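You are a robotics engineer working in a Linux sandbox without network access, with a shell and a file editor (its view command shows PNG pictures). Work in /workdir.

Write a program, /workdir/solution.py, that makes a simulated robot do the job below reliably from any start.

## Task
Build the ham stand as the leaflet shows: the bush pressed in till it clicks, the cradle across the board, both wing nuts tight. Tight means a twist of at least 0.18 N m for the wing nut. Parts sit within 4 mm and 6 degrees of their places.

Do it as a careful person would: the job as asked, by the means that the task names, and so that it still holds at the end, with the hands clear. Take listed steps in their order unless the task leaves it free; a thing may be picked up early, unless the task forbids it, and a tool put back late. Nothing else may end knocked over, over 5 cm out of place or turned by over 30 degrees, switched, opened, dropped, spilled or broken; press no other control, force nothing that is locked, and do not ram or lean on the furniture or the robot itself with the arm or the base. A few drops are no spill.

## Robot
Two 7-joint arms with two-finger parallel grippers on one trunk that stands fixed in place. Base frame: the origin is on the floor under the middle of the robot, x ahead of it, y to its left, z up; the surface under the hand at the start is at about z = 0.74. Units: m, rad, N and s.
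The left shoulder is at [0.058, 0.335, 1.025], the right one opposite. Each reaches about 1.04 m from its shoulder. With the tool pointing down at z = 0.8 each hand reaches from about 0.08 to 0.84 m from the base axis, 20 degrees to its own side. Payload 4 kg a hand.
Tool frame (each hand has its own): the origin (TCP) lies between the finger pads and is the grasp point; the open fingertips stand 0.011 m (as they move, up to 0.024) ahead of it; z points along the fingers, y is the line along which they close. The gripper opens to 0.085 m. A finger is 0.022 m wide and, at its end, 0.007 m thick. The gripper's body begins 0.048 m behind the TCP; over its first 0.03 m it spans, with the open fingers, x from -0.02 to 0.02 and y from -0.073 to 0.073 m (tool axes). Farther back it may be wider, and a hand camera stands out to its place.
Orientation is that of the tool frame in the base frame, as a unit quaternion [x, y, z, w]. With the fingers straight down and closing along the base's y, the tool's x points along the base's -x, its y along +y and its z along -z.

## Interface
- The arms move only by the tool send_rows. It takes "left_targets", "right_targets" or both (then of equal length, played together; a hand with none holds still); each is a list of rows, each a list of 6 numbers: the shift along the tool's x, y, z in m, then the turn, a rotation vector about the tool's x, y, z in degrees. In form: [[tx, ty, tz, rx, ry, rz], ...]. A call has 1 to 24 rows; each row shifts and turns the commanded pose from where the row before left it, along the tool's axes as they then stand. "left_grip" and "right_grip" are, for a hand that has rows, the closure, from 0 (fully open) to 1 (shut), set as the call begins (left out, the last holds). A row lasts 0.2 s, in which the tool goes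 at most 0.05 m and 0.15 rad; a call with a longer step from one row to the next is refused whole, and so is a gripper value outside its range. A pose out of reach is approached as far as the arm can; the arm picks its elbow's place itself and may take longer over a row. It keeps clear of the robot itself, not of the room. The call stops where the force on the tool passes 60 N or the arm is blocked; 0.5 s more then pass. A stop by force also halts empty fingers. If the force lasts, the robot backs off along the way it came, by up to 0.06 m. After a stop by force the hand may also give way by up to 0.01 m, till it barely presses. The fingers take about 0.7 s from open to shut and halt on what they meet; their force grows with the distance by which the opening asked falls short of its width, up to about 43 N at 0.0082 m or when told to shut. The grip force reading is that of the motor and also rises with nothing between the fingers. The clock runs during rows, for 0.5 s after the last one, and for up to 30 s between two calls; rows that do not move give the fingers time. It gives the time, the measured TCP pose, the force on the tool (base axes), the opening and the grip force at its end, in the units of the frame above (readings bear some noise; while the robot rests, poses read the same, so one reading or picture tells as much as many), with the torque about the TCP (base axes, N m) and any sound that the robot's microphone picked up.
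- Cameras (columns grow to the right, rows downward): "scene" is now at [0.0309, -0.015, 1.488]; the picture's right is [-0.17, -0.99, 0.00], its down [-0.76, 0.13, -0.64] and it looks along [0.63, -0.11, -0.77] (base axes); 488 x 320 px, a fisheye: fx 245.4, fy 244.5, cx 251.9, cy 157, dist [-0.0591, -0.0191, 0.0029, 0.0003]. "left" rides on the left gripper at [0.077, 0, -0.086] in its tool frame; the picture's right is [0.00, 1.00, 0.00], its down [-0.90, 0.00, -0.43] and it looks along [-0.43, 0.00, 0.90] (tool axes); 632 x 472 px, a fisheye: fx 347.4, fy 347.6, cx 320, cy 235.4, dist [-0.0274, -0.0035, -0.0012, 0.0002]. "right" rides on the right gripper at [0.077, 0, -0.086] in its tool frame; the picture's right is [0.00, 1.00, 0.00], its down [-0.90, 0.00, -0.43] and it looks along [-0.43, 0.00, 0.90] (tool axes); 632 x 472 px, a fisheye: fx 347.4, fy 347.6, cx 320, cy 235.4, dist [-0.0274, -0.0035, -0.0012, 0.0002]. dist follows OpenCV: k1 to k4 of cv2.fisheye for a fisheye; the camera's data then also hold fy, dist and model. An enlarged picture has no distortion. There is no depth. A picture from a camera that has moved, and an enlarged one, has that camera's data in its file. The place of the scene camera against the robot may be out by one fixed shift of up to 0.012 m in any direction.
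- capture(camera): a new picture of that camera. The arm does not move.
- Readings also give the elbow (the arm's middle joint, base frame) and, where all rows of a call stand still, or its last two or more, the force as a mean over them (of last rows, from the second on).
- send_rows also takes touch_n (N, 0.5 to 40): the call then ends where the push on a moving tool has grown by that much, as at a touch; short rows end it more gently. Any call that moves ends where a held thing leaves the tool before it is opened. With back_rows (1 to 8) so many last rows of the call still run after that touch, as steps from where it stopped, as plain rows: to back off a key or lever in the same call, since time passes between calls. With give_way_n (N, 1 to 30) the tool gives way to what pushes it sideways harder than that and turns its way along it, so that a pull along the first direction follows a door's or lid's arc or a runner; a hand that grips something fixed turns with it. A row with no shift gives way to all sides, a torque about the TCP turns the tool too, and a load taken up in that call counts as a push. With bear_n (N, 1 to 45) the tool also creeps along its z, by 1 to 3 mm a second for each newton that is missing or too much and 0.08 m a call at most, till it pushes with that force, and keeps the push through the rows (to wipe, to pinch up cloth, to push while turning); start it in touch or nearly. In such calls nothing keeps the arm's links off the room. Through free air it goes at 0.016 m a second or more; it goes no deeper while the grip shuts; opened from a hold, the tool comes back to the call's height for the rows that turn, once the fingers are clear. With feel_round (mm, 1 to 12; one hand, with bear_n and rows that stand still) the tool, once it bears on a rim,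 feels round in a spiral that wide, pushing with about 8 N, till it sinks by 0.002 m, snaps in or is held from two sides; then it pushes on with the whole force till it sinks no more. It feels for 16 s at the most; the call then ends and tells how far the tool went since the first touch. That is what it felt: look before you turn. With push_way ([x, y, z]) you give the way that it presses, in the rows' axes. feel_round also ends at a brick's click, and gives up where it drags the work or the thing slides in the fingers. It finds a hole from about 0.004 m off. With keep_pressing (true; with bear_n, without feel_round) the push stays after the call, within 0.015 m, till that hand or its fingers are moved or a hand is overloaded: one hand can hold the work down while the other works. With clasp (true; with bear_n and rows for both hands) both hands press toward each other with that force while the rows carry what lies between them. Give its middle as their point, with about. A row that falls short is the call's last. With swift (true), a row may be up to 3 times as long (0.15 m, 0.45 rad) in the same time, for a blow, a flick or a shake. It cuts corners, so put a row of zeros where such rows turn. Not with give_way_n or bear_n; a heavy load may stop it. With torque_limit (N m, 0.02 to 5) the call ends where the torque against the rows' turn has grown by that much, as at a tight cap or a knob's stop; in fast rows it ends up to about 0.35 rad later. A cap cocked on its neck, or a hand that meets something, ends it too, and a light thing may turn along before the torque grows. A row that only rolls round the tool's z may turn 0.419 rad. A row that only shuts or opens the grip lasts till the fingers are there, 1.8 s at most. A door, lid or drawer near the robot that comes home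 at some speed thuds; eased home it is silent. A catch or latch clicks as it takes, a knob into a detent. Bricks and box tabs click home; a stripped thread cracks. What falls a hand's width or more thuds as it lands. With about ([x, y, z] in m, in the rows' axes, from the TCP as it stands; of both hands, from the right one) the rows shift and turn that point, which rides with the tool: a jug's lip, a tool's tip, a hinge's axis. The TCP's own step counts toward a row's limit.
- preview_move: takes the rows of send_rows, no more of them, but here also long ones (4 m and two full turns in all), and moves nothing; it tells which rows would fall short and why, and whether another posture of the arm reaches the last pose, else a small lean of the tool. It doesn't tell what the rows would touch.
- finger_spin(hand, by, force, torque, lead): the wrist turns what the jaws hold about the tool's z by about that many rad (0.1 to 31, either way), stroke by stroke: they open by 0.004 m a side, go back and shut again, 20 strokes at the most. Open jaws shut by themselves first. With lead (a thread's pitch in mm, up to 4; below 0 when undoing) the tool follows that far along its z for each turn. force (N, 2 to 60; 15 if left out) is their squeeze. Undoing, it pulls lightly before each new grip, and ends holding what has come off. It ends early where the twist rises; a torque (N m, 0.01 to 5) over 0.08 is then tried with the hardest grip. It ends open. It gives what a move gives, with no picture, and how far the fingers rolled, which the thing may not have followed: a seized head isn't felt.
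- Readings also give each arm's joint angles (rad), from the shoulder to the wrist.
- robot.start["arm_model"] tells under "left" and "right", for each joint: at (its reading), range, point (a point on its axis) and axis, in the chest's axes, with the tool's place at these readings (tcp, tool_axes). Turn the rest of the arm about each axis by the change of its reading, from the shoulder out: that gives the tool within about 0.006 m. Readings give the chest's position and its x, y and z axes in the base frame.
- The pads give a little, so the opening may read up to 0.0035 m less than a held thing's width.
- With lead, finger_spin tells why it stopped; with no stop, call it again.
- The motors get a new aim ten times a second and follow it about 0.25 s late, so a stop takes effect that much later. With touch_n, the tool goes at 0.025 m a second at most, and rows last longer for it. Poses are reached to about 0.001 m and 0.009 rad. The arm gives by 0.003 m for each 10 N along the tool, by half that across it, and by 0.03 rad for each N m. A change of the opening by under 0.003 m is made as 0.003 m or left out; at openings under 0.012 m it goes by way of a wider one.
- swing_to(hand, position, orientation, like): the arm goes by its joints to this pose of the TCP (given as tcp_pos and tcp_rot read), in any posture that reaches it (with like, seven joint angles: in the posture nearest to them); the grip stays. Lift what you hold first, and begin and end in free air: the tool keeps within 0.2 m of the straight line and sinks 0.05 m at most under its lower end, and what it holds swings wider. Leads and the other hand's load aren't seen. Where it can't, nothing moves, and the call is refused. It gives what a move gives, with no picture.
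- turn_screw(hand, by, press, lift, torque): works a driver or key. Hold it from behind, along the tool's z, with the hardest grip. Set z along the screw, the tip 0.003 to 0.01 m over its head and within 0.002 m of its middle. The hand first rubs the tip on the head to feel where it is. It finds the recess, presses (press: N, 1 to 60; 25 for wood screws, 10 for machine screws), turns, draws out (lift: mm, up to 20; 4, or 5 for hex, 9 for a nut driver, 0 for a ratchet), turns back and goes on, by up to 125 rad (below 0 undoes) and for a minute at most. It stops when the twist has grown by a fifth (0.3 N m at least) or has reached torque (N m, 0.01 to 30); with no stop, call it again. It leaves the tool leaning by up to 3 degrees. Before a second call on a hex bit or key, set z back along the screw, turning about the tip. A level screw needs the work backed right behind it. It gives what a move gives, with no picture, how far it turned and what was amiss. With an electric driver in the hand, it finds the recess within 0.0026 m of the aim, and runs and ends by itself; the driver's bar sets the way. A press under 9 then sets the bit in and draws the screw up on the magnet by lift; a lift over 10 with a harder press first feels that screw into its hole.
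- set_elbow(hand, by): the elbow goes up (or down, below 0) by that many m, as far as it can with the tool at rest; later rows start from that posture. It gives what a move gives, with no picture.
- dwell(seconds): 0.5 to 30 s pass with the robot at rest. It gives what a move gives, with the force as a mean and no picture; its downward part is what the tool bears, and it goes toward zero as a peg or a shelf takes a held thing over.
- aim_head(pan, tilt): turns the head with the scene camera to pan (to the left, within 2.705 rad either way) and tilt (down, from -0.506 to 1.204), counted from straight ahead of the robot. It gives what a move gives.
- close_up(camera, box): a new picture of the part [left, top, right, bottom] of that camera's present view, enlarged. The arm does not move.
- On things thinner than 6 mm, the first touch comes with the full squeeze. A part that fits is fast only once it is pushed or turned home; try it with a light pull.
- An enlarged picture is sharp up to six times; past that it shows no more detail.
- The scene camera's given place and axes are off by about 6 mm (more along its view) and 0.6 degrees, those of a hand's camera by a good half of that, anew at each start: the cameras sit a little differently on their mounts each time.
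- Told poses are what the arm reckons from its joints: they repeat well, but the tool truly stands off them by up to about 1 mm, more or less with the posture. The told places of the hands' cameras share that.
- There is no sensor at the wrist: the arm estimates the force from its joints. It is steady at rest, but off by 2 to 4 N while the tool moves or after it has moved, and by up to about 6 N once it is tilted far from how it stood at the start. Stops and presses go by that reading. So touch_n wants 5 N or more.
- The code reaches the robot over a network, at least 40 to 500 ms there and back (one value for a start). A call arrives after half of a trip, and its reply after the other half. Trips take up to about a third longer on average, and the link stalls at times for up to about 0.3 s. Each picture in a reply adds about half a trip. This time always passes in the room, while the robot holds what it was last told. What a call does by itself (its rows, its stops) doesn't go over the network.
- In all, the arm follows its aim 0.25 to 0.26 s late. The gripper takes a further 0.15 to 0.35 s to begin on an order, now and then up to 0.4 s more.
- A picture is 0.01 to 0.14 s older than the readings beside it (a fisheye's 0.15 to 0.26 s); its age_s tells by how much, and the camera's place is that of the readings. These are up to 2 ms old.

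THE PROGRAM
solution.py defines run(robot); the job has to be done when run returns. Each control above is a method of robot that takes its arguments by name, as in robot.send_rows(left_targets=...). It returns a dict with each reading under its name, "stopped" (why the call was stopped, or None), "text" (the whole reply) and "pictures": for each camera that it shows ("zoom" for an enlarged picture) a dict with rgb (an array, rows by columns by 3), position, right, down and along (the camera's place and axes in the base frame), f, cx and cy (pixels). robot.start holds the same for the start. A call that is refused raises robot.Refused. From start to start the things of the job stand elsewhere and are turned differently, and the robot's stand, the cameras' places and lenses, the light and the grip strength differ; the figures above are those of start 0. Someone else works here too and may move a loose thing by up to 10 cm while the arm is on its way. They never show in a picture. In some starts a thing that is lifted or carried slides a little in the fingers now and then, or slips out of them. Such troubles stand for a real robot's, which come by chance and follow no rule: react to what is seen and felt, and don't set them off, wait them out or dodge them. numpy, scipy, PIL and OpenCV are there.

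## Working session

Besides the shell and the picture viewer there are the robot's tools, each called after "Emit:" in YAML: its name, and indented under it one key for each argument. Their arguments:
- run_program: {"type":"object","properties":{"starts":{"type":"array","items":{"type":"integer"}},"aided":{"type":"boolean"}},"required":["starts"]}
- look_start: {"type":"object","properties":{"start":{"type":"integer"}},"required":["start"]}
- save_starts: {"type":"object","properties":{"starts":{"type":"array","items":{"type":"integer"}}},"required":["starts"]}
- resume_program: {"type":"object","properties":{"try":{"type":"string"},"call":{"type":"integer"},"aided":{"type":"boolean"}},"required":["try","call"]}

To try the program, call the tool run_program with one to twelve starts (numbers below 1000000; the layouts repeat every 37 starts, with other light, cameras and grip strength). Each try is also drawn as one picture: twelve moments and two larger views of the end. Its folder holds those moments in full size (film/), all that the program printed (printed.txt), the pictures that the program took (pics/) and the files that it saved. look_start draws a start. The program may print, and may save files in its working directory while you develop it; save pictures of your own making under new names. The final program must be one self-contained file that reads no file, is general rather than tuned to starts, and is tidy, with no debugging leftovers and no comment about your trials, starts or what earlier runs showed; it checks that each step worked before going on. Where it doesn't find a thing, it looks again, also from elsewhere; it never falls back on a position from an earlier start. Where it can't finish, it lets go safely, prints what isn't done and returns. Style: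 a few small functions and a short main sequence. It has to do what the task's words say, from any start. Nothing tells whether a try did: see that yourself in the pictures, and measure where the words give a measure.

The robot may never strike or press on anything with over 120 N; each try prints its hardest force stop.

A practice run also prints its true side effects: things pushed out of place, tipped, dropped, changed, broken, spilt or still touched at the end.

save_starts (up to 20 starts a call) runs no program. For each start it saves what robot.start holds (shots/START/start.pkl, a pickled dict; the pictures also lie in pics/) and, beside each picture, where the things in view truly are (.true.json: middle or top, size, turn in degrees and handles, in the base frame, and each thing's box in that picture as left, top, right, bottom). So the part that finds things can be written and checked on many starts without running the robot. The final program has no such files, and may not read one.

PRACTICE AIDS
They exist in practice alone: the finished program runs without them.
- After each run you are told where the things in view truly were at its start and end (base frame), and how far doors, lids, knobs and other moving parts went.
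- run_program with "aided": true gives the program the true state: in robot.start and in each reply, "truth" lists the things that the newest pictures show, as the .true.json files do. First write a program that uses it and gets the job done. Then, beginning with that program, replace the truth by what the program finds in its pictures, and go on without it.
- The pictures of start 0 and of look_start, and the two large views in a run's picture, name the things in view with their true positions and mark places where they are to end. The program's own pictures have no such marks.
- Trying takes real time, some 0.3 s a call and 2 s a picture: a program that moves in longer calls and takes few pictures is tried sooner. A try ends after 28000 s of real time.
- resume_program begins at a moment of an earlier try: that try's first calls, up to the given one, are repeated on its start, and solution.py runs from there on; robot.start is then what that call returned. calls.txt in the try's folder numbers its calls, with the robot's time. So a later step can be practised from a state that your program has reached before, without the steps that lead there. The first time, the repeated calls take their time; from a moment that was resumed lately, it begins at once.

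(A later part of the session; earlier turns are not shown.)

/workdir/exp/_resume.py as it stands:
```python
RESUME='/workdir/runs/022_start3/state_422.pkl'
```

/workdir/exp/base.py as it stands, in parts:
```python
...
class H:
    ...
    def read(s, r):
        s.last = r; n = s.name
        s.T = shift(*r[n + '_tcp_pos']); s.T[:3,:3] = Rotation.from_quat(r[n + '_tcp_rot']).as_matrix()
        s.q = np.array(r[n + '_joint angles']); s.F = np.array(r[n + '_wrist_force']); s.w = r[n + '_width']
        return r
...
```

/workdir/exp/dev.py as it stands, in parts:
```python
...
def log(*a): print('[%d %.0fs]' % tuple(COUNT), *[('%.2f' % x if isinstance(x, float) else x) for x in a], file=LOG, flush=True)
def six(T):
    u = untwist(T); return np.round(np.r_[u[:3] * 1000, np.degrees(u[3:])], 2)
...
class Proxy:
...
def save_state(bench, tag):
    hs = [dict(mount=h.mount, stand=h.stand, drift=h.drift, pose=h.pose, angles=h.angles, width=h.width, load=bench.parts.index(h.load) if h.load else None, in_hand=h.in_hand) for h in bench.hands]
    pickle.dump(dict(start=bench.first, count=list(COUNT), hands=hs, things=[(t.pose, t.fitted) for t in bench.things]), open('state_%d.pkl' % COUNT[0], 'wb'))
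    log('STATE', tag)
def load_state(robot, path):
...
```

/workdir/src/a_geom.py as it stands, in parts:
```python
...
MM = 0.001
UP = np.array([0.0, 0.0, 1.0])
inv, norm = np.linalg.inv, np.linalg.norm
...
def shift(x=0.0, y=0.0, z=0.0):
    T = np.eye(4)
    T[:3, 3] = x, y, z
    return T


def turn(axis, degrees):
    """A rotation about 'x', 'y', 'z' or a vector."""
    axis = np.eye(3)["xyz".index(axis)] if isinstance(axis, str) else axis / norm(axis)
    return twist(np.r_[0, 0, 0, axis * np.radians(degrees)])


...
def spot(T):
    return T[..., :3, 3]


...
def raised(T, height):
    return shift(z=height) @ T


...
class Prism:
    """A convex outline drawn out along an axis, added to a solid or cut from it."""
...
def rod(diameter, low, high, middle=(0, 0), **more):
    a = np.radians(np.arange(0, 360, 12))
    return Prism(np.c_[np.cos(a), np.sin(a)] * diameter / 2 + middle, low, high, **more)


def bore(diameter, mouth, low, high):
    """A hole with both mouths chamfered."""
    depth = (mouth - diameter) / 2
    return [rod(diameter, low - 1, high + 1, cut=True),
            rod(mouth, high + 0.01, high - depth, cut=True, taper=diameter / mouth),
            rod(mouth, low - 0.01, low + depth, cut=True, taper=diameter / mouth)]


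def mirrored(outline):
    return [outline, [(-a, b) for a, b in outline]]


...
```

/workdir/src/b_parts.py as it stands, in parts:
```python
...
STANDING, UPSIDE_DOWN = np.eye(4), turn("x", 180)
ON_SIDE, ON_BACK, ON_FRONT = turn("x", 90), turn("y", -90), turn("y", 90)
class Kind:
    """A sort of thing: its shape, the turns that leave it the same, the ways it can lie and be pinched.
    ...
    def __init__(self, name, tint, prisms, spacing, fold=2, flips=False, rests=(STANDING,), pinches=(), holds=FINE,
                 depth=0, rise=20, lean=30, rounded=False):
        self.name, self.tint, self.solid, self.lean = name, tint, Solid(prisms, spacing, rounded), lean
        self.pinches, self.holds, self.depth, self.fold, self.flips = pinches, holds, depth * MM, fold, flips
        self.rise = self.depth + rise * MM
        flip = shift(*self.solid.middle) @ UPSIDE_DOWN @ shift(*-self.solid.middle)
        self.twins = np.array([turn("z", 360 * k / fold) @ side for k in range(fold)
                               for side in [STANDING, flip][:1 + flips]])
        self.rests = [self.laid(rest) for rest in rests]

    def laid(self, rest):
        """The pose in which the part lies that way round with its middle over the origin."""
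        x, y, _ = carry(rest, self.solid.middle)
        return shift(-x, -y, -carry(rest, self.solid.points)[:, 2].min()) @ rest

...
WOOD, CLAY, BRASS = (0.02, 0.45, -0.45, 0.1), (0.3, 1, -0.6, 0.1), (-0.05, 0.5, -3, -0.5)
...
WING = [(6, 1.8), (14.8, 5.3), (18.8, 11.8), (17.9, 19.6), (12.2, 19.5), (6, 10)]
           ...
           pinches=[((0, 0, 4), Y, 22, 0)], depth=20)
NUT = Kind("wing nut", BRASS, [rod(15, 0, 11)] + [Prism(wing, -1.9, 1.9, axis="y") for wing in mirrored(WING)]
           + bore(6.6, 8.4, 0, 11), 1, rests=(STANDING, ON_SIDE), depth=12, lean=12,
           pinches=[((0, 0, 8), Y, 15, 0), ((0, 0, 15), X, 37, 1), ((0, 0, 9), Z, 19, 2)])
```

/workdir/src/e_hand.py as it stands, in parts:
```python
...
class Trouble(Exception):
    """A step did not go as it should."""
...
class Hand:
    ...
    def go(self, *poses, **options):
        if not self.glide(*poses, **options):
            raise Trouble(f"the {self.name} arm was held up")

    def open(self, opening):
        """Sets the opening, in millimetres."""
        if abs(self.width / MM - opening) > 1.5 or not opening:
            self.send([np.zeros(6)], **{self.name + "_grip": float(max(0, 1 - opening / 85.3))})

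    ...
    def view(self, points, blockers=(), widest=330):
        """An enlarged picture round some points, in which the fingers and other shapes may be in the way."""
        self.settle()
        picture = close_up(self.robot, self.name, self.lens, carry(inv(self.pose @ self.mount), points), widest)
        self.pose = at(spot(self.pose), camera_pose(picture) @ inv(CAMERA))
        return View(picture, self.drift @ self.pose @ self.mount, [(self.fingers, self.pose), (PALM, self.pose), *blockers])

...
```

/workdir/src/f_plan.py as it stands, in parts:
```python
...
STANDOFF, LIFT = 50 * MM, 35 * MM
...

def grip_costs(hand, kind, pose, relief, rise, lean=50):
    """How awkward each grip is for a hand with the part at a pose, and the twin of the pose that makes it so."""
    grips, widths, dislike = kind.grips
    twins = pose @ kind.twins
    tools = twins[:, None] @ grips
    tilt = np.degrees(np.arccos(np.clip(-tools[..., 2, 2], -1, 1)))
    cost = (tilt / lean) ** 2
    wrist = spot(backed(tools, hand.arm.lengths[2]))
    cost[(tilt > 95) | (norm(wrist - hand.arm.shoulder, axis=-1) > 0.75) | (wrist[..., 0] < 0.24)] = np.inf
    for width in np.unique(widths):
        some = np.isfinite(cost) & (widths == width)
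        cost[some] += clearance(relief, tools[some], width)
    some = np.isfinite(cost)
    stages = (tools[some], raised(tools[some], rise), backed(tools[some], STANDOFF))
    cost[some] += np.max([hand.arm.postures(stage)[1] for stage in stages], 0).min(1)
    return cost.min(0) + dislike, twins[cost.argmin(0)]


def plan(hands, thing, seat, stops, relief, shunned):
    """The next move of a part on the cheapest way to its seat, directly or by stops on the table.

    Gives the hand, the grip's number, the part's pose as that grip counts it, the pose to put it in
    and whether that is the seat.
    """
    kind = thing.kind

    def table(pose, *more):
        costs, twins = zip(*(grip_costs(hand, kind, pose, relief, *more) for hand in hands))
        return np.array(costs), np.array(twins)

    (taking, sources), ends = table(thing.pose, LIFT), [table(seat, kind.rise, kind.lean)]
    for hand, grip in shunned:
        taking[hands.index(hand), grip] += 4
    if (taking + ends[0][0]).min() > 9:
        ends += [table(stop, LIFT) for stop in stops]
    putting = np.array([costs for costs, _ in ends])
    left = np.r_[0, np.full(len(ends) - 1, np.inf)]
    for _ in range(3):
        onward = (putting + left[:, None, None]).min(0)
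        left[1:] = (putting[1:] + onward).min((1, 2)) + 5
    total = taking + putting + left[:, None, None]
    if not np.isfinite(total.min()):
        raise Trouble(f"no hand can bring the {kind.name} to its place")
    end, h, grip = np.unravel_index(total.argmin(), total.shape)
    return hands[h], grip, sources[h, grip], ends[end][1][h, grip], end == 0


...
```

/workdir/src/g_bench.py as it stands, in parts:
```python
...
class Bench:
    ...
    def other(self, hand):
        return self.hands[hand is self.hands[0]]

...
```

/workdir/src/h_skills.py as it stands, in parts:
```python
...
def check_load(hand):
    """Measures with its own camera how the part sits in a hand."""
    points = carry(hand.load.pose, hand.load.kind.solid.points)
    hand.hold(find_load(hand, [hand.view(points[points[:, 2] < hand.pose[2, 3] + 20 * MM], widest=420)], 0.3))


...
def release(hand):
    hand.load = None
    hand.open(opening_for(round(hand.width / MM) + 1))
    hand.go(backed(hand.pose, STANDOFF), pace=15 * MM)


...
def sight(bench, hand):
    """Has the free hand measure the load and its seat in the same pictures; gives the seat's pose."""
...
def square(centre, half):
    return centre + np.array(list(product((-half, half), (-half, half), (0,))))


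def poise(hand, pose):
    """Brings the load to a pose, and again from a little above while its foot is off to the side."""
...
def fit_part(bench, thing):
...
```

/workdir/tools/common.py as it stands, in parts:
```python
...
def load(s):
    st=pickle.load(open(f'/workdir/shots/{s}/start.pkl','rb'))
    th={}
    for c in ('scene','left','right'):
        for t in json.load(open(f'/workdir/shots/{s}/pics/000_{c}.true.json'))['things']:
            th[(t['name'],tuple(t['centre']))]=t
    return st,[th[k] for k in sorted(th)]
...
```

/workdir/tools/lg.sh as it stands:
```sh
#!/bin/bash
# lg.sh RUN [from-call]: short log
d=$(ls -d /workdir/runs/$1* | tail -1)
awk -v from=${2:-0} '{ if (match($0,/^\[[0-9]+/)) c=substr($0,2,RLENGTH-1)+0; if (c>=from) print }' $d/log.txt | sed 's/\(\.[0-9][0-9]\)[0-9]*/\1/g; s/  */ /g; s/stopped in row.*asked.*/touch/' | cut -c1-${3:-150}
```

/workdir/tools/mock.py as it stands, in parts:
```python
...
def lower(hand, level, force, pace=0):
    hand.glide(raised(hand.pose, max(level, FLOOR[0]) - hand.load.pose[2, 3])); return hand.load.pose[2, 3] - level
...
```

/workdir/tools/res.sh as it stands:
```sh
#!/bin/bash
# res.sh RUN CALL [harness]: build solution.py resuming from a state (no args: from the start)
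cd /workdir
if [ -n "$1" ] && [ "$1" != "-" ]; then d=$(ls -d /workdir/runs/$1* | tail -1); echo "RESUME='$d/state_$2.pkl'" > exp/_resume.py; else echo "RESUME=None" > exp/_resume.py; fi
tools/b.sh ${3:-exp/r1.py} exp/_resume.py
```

Emit:
resume_program:
  try: "022_start3"
  call: 422
  aided: true

```text
start 3: the program ran to its end; ended at 1245 s after 337 calls; force stops 0; side effects: ham nut1 is still touched; picture: runs/023_start3/film.png
truly, at the start (base frame, m): ham stand board middle [0.675, 0.02, 0.753], turned -90.0 degrees; upright middle [0.626, 0.418, 0.752], turned -93.0 degrees; spacer sleeve middle [0.554, 0.273, 0.759], turned -93.0 degrees; upright middle [0.622, 0.332, 0.752], turned -93.0 degrees; spacer sleeve middle [0.684, 0.267, 0.759], turned -93.0 degrees; brace panel middle [0.603, -0.275, 0.758], turned 116.0 degrees; hoof saddle middle [0.723, -0.259, 0.757], turned -90.0 degrees; clamp bar middle [0.723, -0.327, 0.756], turned -90.0 degrees; hip cradle middle [0.723, -0.393, 0.783], turned -90.0 degrees; drip dish middle [0.603, -0.383, 0.754], turned 0.0 degrees; wing nut middle [0.52, -0.256, 0.754], turned -90.0 degrees; wing nut middle [0.522, -0.309, 0.751], turned 12.0 degrees; swivel bush middle [0.497, -0.363, 0.755], turned 63.0 degrees; green spares tray middle [0.638, -0.325, 0.751], turned -90.0 degrees; green parts tray middle [0.628, 0.354, 0.746], turned -93.0 degrees; ham stand leaflet middle [0.96, 0.025, 0.873], turned -96.0 degrees
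truly, at the end (base frame, m): ham stand board middle [0.675, 0.02, 0.753], turned -90.0 degrees; upright middle [0.717, 0.154, 0.867], turned -90.0 degrees; spacer sleeve middle [0.721, 0.155, 0.948], turned 25.0 degrees; upright middle [0.633, 0.154, 0.867], turned 90.0 degrees; spacer sleeve middle [0.63, 0.154, 0.948], turned -113.0 degrees; brace panel middle [0.675, 0.154, 0.876], turned -90.0 degrees; hoof saddle middle [0.674, 0.155, 0.92], turned -90.0 degrees; clamp bar middle [0.675, 0.154, 0.967], turned -90.0 degrees; hip cradle middle [0.675, -0.106, 0.797], turned -90.0 degrees; drip dish middle [0.676, 0.031, 0.771], turned -90.0 degrees; wing nut middle [0.52, -0.256, 0.754], turned -90.0 degrees; wing nut middle [0.525, -0.037, 0.782], turned -156.0 degrees; swivel bush middle [0.675, -0.105, 0.765], turned -151.0 degrees; green spares tray middle [0.638, -0.325, 0.751], turned -90.0 degrees; green parts tray middle [0.628, 0.354, 0.746], turned -93.0 degrees; ham stand leaflet middle [0.96, 0.025, 0.873], turned -96.0 degrees
```

```bash
cd /workdir && sed -i 's/| cut -c1-${3:-150}/| sed "s\/np.float32\/\/g; s\/np.float64\/\/g" | grep -v "poise\\|route" | cut -c1-${3:-150}/' tools/lg.sh; tools/lg.sh 023 300 135
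```

```text
[423 686s] STATE brace
[423 686s] plan brace right 79 664 False 75.00
[434 710s] v001 measure brace match 0.80 moved [0.09 0.79 0.04] [-0. 0. 0.13] at [ 573.6 -273.8 757.9]
[443 729s] v002 load brace match 0.97 moved [-0.01 -0.46 -1.49] [ 0.57 -0.14 0.22] at [522.1 30.4 773.3] ((0.97), (73.35)) ((0.97), (73
[447 734s] plan brace left 12 319 True 14.91
[458 755s] v003 measure brace match 0.75 moved [-2.07 -0.19 1.14] [-0.16 -0.15 0.31] at [521. 29.2 740.6]
[466 773s] v004 load brace match 0.92 moved [ 0.49 -0.12 -0.35] [ 0.1 -0.11 -0.1 ] at [673.3 154.1 993.1] ((0.91), (74.31)) ((0.90), (7
[466 773s] vantage right 3.88 [ 0. -0.2 0.14] [-0. 0.37 0.93]
[473 783s] v005 load brace match 0.90 moved [-1.53 1. 0.53] [ 0.88 0.2 -0.09] at [671.7 155.5 993.6] ((0.89), (191.59)) ((0.88), (184.5
[473 783s] v006 bearer upright match 0.79 moved [3.1 0.64 3.03] [ 0.66 -0.29 0.23] at [719.1 155.7 751.6]
[473 783s] v007 bearer upright match 0.88 moved [3.83 0.29 2.52] [0.53 0.01 0.11] at [634.9 155. 751.8]
[473 783s] span 73.89 [[ 3.52 -0.18 2.96]
 [ 3.63 -0.42 3.04]]
[475 790s] peck [0. 0. 0.] [-0.36 0.7 52.99 -0.18 -0.11 -0.15] [0.9 1.8 0.6] None
[476 793s] slide [ 0.44 -0.06 4.7 0.05 -0. -0.17] [3. 3.6 1.4] None
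[477 794s] down [-0.27 0.16 -0.4 0.18 -0. -0.08] [0.6 4.5 6. ] None
[485 802s] v008 seated brace match 0.89 moved [-0.22 0.95 -1.35] [1.37 0.17 0.04] at [676.5 155.5 846.4]
[485 802s] STATE saddle
[485 802s] plan saddle right 50 87 True 29.91
[496 822s] v009 measure saddle match 0.93 moved [0.13 0.66 1.54] [0.03 0.05 0.02] at [ 723.1 -258.2 744.7]
[504 835s] v010 load saddle match 0.98 moved [ 0.41 -0.05 0.12] [ 0.07 0.25 -0.13] at [ 673.9 153.5 1001.2] ((0.98), (111.30)) ((0.98),
[504 835s] vantage left 7.20 [0. 0.22 0.09] [ 0. -0.17 0.98]
[512 846s] v011 load saddle match 0.88 moved [ 0.02 -0.17 -1.95] [-0.1 -0.39 0.14] at [674. 153.3 999.3] ((0.87), (216.15)) ((0.85), (2
[512 846s] v012 bearer upright match 0.82 moved [-1.84 0.95 0.48] [-0.88 0.01 0.27] at [717.2 154.9 752.1]
[512 846s] v013 bearer upright match 0.77 moved [-1.44 1.83 0.39] [ 0.03 -0.13 -0.28] at [633.7 156.9 752.2]
[512 846s] span 89.63 [[1.47 1.6 3.46]
 [1.84 0.62 3.42]]
[516 854s] peck [0. 0. 0.] [-0.26 -0.14 68.21 0.28 -0.18 -0.22] [ 0.8 -1. -3.7] None
[517 857s] slide [-0.97 -0.28 4.31 0.28 -0.18 -0.22] [ 0.4 1.2 -1.8] None
[518 859s] down [-0.06 0.03 -0.49 0.28 -0.18 -0.22] [0.6 0.7 0. ] None
[526 866s] v014 seated saddle match 0.93 moved [-0.53 0.16 -0.54] [ 0.27 -0.36 -0.08] at [674.5 155.6 907.6]
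[526 866s] STATE sleeve
[526 866s] plan sleeve left 15 283 True 14.91
[536 884s] v015 measure sleeve match 0.90 moved [-1.78 2.1 0.31] [-0.01 -0.01 1. ] at [550.9 276.1 744.4]
[544 900s] v016 load sleeve match 0.91 moved [ 0.25 -0.05 0.52] [ 0.03 0.15 -0. ] at [ 719.6 153.8 1001.6] ((0.91), (51.54)) ((0.91), (
[544 900s] vantage right 7.08 [ 0. -0.2 0.14] [-0. 0.37 0.93]
[552 911s] v017 load sleeve match 0.82 moved [ 1.53 0.42 -0.14] [-0.09 0.2 -0. ] at [ 721.1 154.2 1001.5] ((0.81), (32.04)) ((0.81), (3
[552 911s] v018 bearer upright match 0.86 moved [-1.04 -1.24 -0.12] [ 0.35 0.22 -0.25] at [715.8 154.3 752. ]
[552 911s] span 0.00 [[ 0.88 -0.37 3.33]]
[554 916s] peck [0. 0. 0.] [-0.29 -0.07 42.91 0.33 -0.05 0.34] [2.5 1.3 0. ] None
[555 918s] slide [ 0.21 -0.29 4.01 0.22 -0.03 0.45] [1.1 1.5 1.2] None
[556 919s] down [ 0.12 -0.66 0.02 0.1 -0.03 0.45] [1.1 1.5 5.6] None
[564 927s] v019 seated sleeve match 0.87 moved [ 0.45 0.71 -0.01] [ 0.17 -0.12 0.39] at [719.7 154.6 934. ]
[564 927s] STATE sleeve
[564 927s] plan sleeve left 15 295 True 0.16
[573 944s] v020 measure sleeve match 0.98 moved [ 1.33 -2.44 0.91] [-0. -0. -0.79] at [684.3 264.9 744.6]
[582 956s] v021 load sleeve match 0.93 moved [-0. 0.26 0.43] [-0.29 0.09 0. ] at [ 628.2 154.6 1002.2] ((0.92), (55.62)) ((0.93), (55.8
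[582 956s] vantage right 6.59 [ 0. -0.2 0.14] [-0. 0.37 0.93]
[589 967s] v022 load sleeve match 0.90 moved [0.57 0.57 0.25] [0.48 0.03 0.01] at [ 628.7 155.3 1002.4] ((0.90), (88.69)) ((0.90), (90.
[589 967s] v023 bearer upright match 0.90 moved [-0.76 -2.24 0.27] [ 0.04 -0.01 0.03] at [633. 154.8 752.5]
[589 967s] span 0.00 [[ 1.06 -1.69 3.68]]
[593 975s] peck [0. 0. 0.] [-0.14 -0.28 42.21 0.2 0.04 -0.04] [ 1.8 1.3 -0.1] None
[594 977s] slide [ 0.17 -0.33 3.6 -0.21 0.12 -0.04] [2.3 2.3 0.9] None
[595 978s] down [ 0.22 -0.57 -0.1 -0.13 -0.12 -0.04] [2.2 1.3 4.2] None
[603 987s] v024 seated sleeve match 0.85 moved [-0.35 0.51 -0.9 ] [-0.03 -0.38 -0.02] at [629.2 153.2 933.6]
[603 987s] STATE bar
[603 987s] plan bar right 22 309 True 29.91
[614 1006s] v025 measure bar match 0.95 moved [-0.21 1.1 1.15] [0. 0.04 0.04] at [ 722.3 -326.2 761. ]
[622 1018s] v026 load bar match 0.99 moved [ 1.22 -0.02 -0.35] [-0. 0.18 -0.01] at [ 674.5 154.8 1008.7] ((0.98), (120.75)) ((0.98), (1
[622 1018s] vantage left 5.78 [-0.09 0.24 0.16] [-0.24 0.66 -0.71]
[630 1029s] v027 load bar match 0.95 moved [-0.7 -2.12 1.11] [ 0.02 -0.13 -0.39] at [ 673.8 152.7 1009.8] ((0.94), (199.13)) ((0.95), (
[630 1029s] v028 bearer upright match 0.82 moved [ 1.83 0.24 -0.89] [-0.02 -0.01 0.33] at [717.6 154.5 751.1]
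[630 1029s] v029 bearer upright match 0.78 moved [ 1.22 0.27 -1.03] [-0.65 -0.11 0.48] at [634.4 153.7 751.4]
[630 1029s] span 90.62 [[ 2.68 -0.07 2.44]
 [ 2.06 -0.13 2.65]]
[632 1034s] peck [0. 0. 0.] [ -0.5 0.11 -12.96 0.13 -0.1 0.17] [-1.1 -0.9 -2.3] None
[633 1034s] slide [ 0.08 -0.47 -4.46 0.13 -0.1 0.17] [-1.6 1.4 -2.8] None
[634 1036s] down [ 0.2 -0.2 -0.14 -0.09 0.01 0.11] [-0.3 0.2 2.6] None
[642 1043s] v030 seated bar match 0.93 moved [-0.24 0.25 0.69] [ 0.05 -0.15 0.03] at [675.6 154.6 964. ]
[642 1043s] STATE wing nut
[642 1043s] plan wing nut right 37 825 False 30.00
[652 1061s] v031 measure wing nut match 0.95 moved [3.82 0.01 0.77] [-2.82 15.66 -0.45] at [ 522.7 -298.9 752. ]
[652 1061s] plan wing nut right 19 1153 False 0.00
[661 1077s] v032 measure wing nut match 0.92 moved [-0.44 0.94 0.31] [-0.57 -1.11 0.84] at [ 522.1 -298. 752.2]
[669 1094s] v033 load wing nut match 0.97 moved [0.51 0.26 0.21] [ 0.01 0.21 -0.07] at [523.8 20.7 782.8] ((0.96), (92.50)) ((0.96), (9
[673 1099s] plan wing nut left 37 824 True 30.14
[684 1122s] v034 measure wing nut match 0.95 moved [-2.28 0.11 -1.56] [ -0.66 -16.24 0.07] at [520.8 20. 747.2]
[684 1122s] plan wing nut right 19 1164 False 15.00
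[693 1145s] v035 measure wing nut match 0.92 moved [-0.43 -0.67 1.16] [ 0.42 -0.31 0.39] at [520.4 19.3 748.3]
[700 1154s] v036 load wing nut match 0.95 moved [-0.41 0.2 -0.11] [-0.12 -0.07 -0.22] at [522.3 -49.4 782.5] ((0.94), (87.04)) ((0.94),
[704 1159s] plan wing nut left 37 824 True 30.14
[713 1174s] v037 measure wing nut match 0.95 moved [-2.08 0.44 -1.67] [ -0.39 -16.83 -0.84] at [520.6 -49.8 747.1]
[713 1174s] plan wing nut right 19 1164 False 15.00
[722 1190s] v038 measure wing nut match 0.94 moved [-0.35 -0.58 1.1 ] [ 0.25 -0.31 -0.09] at [520.2 -50.3 748.2]
[729 1198s] v039 load wing nut match 0.95 moved [-0.2 0.24 0. ] [-0.05 -0.06 -0.04] at [522.9 -49.6 782.7] ((0.95), (87.59)) ((0.95), (
[733 1204s] plan wing nut left 37 824 True 30.14
[742 1218s] v040 measure wing nut match 0.93 moved [ 2.7 0.19 -1.45] [-0.39 16.35 -0.51] at [525.3 -49.4 747.1]
[742 1218s] plan wing nut left 19 1188 False 15.00
[752 1237s] v041 measure wing nut match 0.92 moved [-1.22 -1.62 1.29] [-0.17 -2.04 0.02] at [524.1 -51. 748.4]
[759 1245s] v042 load wing nut match 0.51 moved [-2.95 1.92 0.15] [0.51 1.12 0.31] at [520.5 -48.5 782.2] ((0.51), (14.91)) ((0.51), (1
[759 1245s] Traceback (most recent call last):
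 File "solution.py", line 1580, in run
 fit_part(bench, thing)
 ~~~~~~~~^^^^^^^^^^^^^^
 File "solution.py", line 1408, in fit_part
 set_down(bench, hand, goal)
 ~~~~~~~~^^^^^^^^^^^^^^^^^^^
 File "solution.py", line 1251, in set_down
 check_load(hand)
 ~~~~~~~~~~^^^^^^
 File "solution.py", line 1204, in check_load
 hand.hold(find_load(hand, [hand.view(points[points[:, 2] < hand.pose[2, 3] + 20 * MM], widest=420)], 0.3))
 ~~~~~~~~~^^^^^^^^^^^^^^^^^^^^^^^^^^^^^^^^^^^^^^^^^^^^^^^^^^^^^^^^^^^^^^^^^^^^^^^^^^^^^^^^^^^^^^
 File "solution.py", line 1197, in find_load
 raise Trouble(f"the {kind.name} is not in the fingers as it was")
<run_path>.Trouble: the wing nut is not in the fingers as it was
```

```bash
cd /workdir && python3 - <<'EOF'
def sub(path, old, new):
    s = open(path).read(); assert old in s, (path, old[:60]); open(path, 'w').write(s.replace(old, new))
s = open('src/b_parts.py').read()
a = s.index('NUT = Kind(')
s = s[:a] + '''NUT = Kind("wing nut", BRASS, [rod(15, 0, 11)] + [Prism(wing, -1.9, 1.9, axis="y") for wing in mirrored(WING)]
           + bore(6.6, 8.4, 0, 11), 1, rests=(STANDING, ON_SIDE @ turn("z", 16), ON_SIDE @ turn("z", -16)), depth=12, lean=60,
           pinches=[((0, 0, 8), Y, 15, 0)] + [(point, line, width, dislike) for side in (0.29, -0.29) for point, line, width, dislike in
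                                              [((0, 0, 15), (1, side, 0), 37, 1)]] + [((0, 0, 9), Z, 19, 2)])
NUT.seatings = np.array([turn("z", yaw) for yaw in range(0, 360, 30)])
'''
s = s.replace('''        self.rests = [self.laid(rest) for rest in rests]
''', '''        self.rests, self.seatings = [self.laid(rest) for rest in rests], self.twins
''')
open('src/b_parts.py', 'w').write(s)
sub('src/f_plan.py', 'def grip_costs(hand, kind, pose, relief, rise, lean=50):', 'def grip_costs(hand, kind, twins, relief, rise, lean=50):')
sub('src/f_plan.py', '    twins = pose @ kind.twins\n', '')
sub('src/f_plan.py', 'table(thing.pose, LIFT), [table(seat, kind.rise, kind.lean)]', 'table(thing.pose @ kind.twins, LIFT), [table(seat @ kind.seatings, kind.rise, kind.lean)]')
sub('src/f_plan.py', 'table(stop, LIFT)', 'table(stop @ kind.twins, LIFT)')
EOF
cat > exp/n1.py <<'EOF'
def snap(eye, pts, tag):
    v = eye.view(pts); NPIC[0] += 1
    cv2.imwrite('v%03d_%s.jpg' % (NPIC[0], tag), cv2.resize(v.rgb, (632, 632))[..., ::-1]); log('v%03d' % NPIC[0], tag); return v
def report(hand, seat, tag):
    log(tag, six(inv(seat) @ hand.load.pose) if hand.load else six(inv(seat) @ hand.pose), 'F', hand.force, 'M', np.round(hand.reply[hand.name + '_moment'], 3).tolist(), 'w %.1f' % (hand.width / MM), hand.reply['stopped'])
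def insert(bench, hand, twin):
    check_load(hand); seat = sight(bench, hand) @ twin; eye = bench.other(hand)
    poise(hand, raised(seat, 14.5 * MM)); save_state(bench, 'poised'); pickle.dump(seat, open('seat.pkl', 'wb'))
    pts = square(spot(seat) + 15 * MM * UP, 0.02)
    report(hand, seat, 'poised'); snap(eye, pts, 'poised')
    lower(hand, seat[2, 3] + 3 * MM, 5, MM); report(hand, seat, 'down'); snap(eye, pts, 'down')
    for k in range(3):
        c = spot(hand.load.pose)
        hand.go(shift(*c) @ turn('z', -25) @ shift(*-c) @ hand.pose); report(hand, seat, 'turned')
        lower(hand, seat[2, 3] + 3 * MM, 5, MM); report(hand, seat, 'down')
    snap(eye, pts, 'turned'); save_state(bench, 'turned')
    release(hand); snap(eye, pts, 'released'); save_state(bench, 'released')
    raise Trouble('end')
def run(robot):
    robot = Proxy(robot)
    try:
        bench = load_state(robot, RESUME)
        a, b = bench.parts[-2:]
        if a.pose[2, 2] < 0.9: a.pose, b.pose = b.pose, a.pose
        fit_part(bench, a)
    except Exception:
        log(traceback.format_exc()[-300:])
EOF
python3 tools/mock.py -v 3 2>&1 | cut -c1-330 | sed 's/| vantage[^|]*//g; s/| route[^|]*//g' | grep nut; tools/res.sh 023 642 exp/n1.py
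```

```text
  wing nut  56s cpu 3 |  left 15 344 True 30.0 
  wing nut  91s cpu 4 |  right 19 1760 False 1.0 |  left 37 1589 True 90.0 
```

Emit:
resume_program:
  try: "023_start3"
  call: 642
  aided: true

```text
start 3: the program ran to its end; ended at 1112 s after 44 calls; force stops 0; side effects: none; picture: runs/024_start3/film.png
truly, at the start (base frame, m): ham stand board middle [0.675, 0.02, 0.753], turned -90.0 degrees; upright middle [0.626, 0.418, 0.752], turned -93.0 degrees; spacer sleeve middle [0.554, 0.273, 0.759], turned -93.0 degrees; upright middle [0.622, 0.332, 0.752], turned -93.0 degrees; spacer sleeve middle [0.684, 0.267, 0.759], turned -93.0 degrees; brace panel middle [0.603, -0.275, 0.758], turned 116.0 degrees; hoof saddle middle [0.723, -0.259, 0.757], turned -90.0 degrees; clamp bar middle [0.723, -0.327, 0.756], turned -90.0 degrees; hip cradle middle [0.723, -0.393, 0.783], turned -90.0 degrees; drip dish middle [0.603, -0.383, 0.754], turned 0.0 degrees; wing nut middle [0.52, -0.256, 0.754], turned -90.0 degrees; wing nut middle [0.522, -0.309, 0.751], turned 12.0 degrees; swivel bush middle [0.497, -0.363, 0.755], turned 63.0 degrees; green spares tray middle [0.638, -0.325, 0.751], turned -90.0 degrees; green parts tray middle [0.628, 0.354, 0.746], turned -93.0 degrees; ham stand leaflet middle [0.96, 0.025, 0.873], turned -96.0 degrees
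truly, at the end (base frame, m): ham stand board middle [0.675, 0.02, 0.753], turned -90.0 degrees; upright middle [0.717, 0.154, 0.867], turned -91.0 degrees; spacer sleeve middle [0.721, 0.154, 0.948], turned 24.0 degrees; upright middle [0.633, 0.154, 0.867], turned 90.0 degrees; spacer sleeve middle [0.63, 0.154, 0.948], turned -113.0 degrees; brace panel middle [0.675, 0.154, 0.876], turned -90.0 degrees; hoof saddle middle [0.675, 0.155, 0.92], turned -90.0 degrees; clamp bar middle [0.675, 0.154, 0.967], turned -90.0 degrees; hip cradle middle [0.675, -0.106, 0.797], turned -90.0 degrees; drip dish middle [0.676, 0.031, 0.771], turned -90.0 degrees; wing nut middle [0.72, 0.154, 0.987], turned 69.0 degrees; wing nut middle [0.524, -0.308, 0.751], turned 12.0 degrees; swivel bush middle [0.675, -0.105, 0.765], turned -151.0 degrees; green parts tray middle [0.628, 0.354, 0.746], turned -93.0 degrees; ham stand leaflet middle [0.96, 0.025, 0.873], turned -96.0 degrees
```

```bash
cd /workdir && tools/lg.sh 024 300 150
```

```text
[643 1045s] plan wing nut right 37 930 True 29.88
[653 1064s] v001 measure wing nut match 0.94 moved [0.67 0.38 0.81] [ 0.01 -0. 0.29] at [ 520.1 -255.6 744.7]
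[661 1081s] v002 load wing nut match 0.93 moved [0.41 0.1 0.4 ] [ 0. 0.09 -0.14] at [ 719.8 154.7 1002. ] ((0.92), (140.10)) ((0.93), (141.81))
[661 1081s] vantage left 7.63 [-0.18 0.22 0.1 ] [-0.35 0.42 -0.84]
[668 1092s] v003 load wing nut match 0.91 moved [ 0.03 -1.29 0.53] [ 0.04 -0.24 0.05] at [ 719.9 153.4 1002.6] ((0.90), (67.02)) ((0.91), (67.11))
[668 1092s] v004 bearer upright match 0.85 moved [-0.78 0.48 1.4 ] [ 0.15 -0.27 -0.01] at [717.4 155.3 752.5]
[668 1092s] span 0.00 [[1.36 0.12 3.85]]
[672 1099s] down [-0.45 -0.27 5.78 0.22 0.49 0.11] F [-0.1 -0.6 0.7] M [0.08, -0.34, 0.27] w 37.2 None
[674 1100s] v006 down
[675 1102s] turned [ 0.62 -1.59 5.73 0.58 0.86 -17.64] F [ 0.1 -0.2 2.1] M [0.18, -0.2, 0.21] w 37.2 None
[676 1103s] down [ 1.02 -2.18 5.86 0.8 0.89 -17.64] F [1.6 0.1 5.7] M [0.06, -0.01, 0.25] w 37.2 None
[677 1104s] turned [ 2.08 -2.71 5.68 0.9 1.16 -19.47] F [0.6 2. 3.7] M [-0.32, -0.35, 0.04] w 37.2 None
[678 1105s] down [ 2.52 -2.71 5.88 0.89 1.27 -19.44] F [-0.6 0.4 -2.1] M [0.09, -0.27, 0.14] w 37.2 touch
[679 1106s] turned [ 2.53 -2.66 5.9 1. 1.29 -19.44] F [-0.6 0.4 -2.1] M [0.08, -0.26, 0.14] w 37.2 None
[680 1107s] down [ 2.02 -2.71 5.78 0.89 1.24 -19.33] F [-1.5 0.3 -1. ] M [0.01, -0.48, 0.12] w 37.2 touch
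[682 1108s] v007 turned
[682 1108s] STATE turned
[686 1112s] v008 released
[686 1112s] STATE released
[686 1112s] bench, a)
 ~~~~~~~~^^^^^^^^^^
 File "solution.py", line 1408, in fit_part
 return seat_part(bench, hand, thing, goal)
 File "solution.py", line 1378, in seat_part
 seat = insert(bench, hand, twin)
 File "solution.py", line 1582, in insert
 raise Trouble('end')
<run_path>.Trouble: end
```

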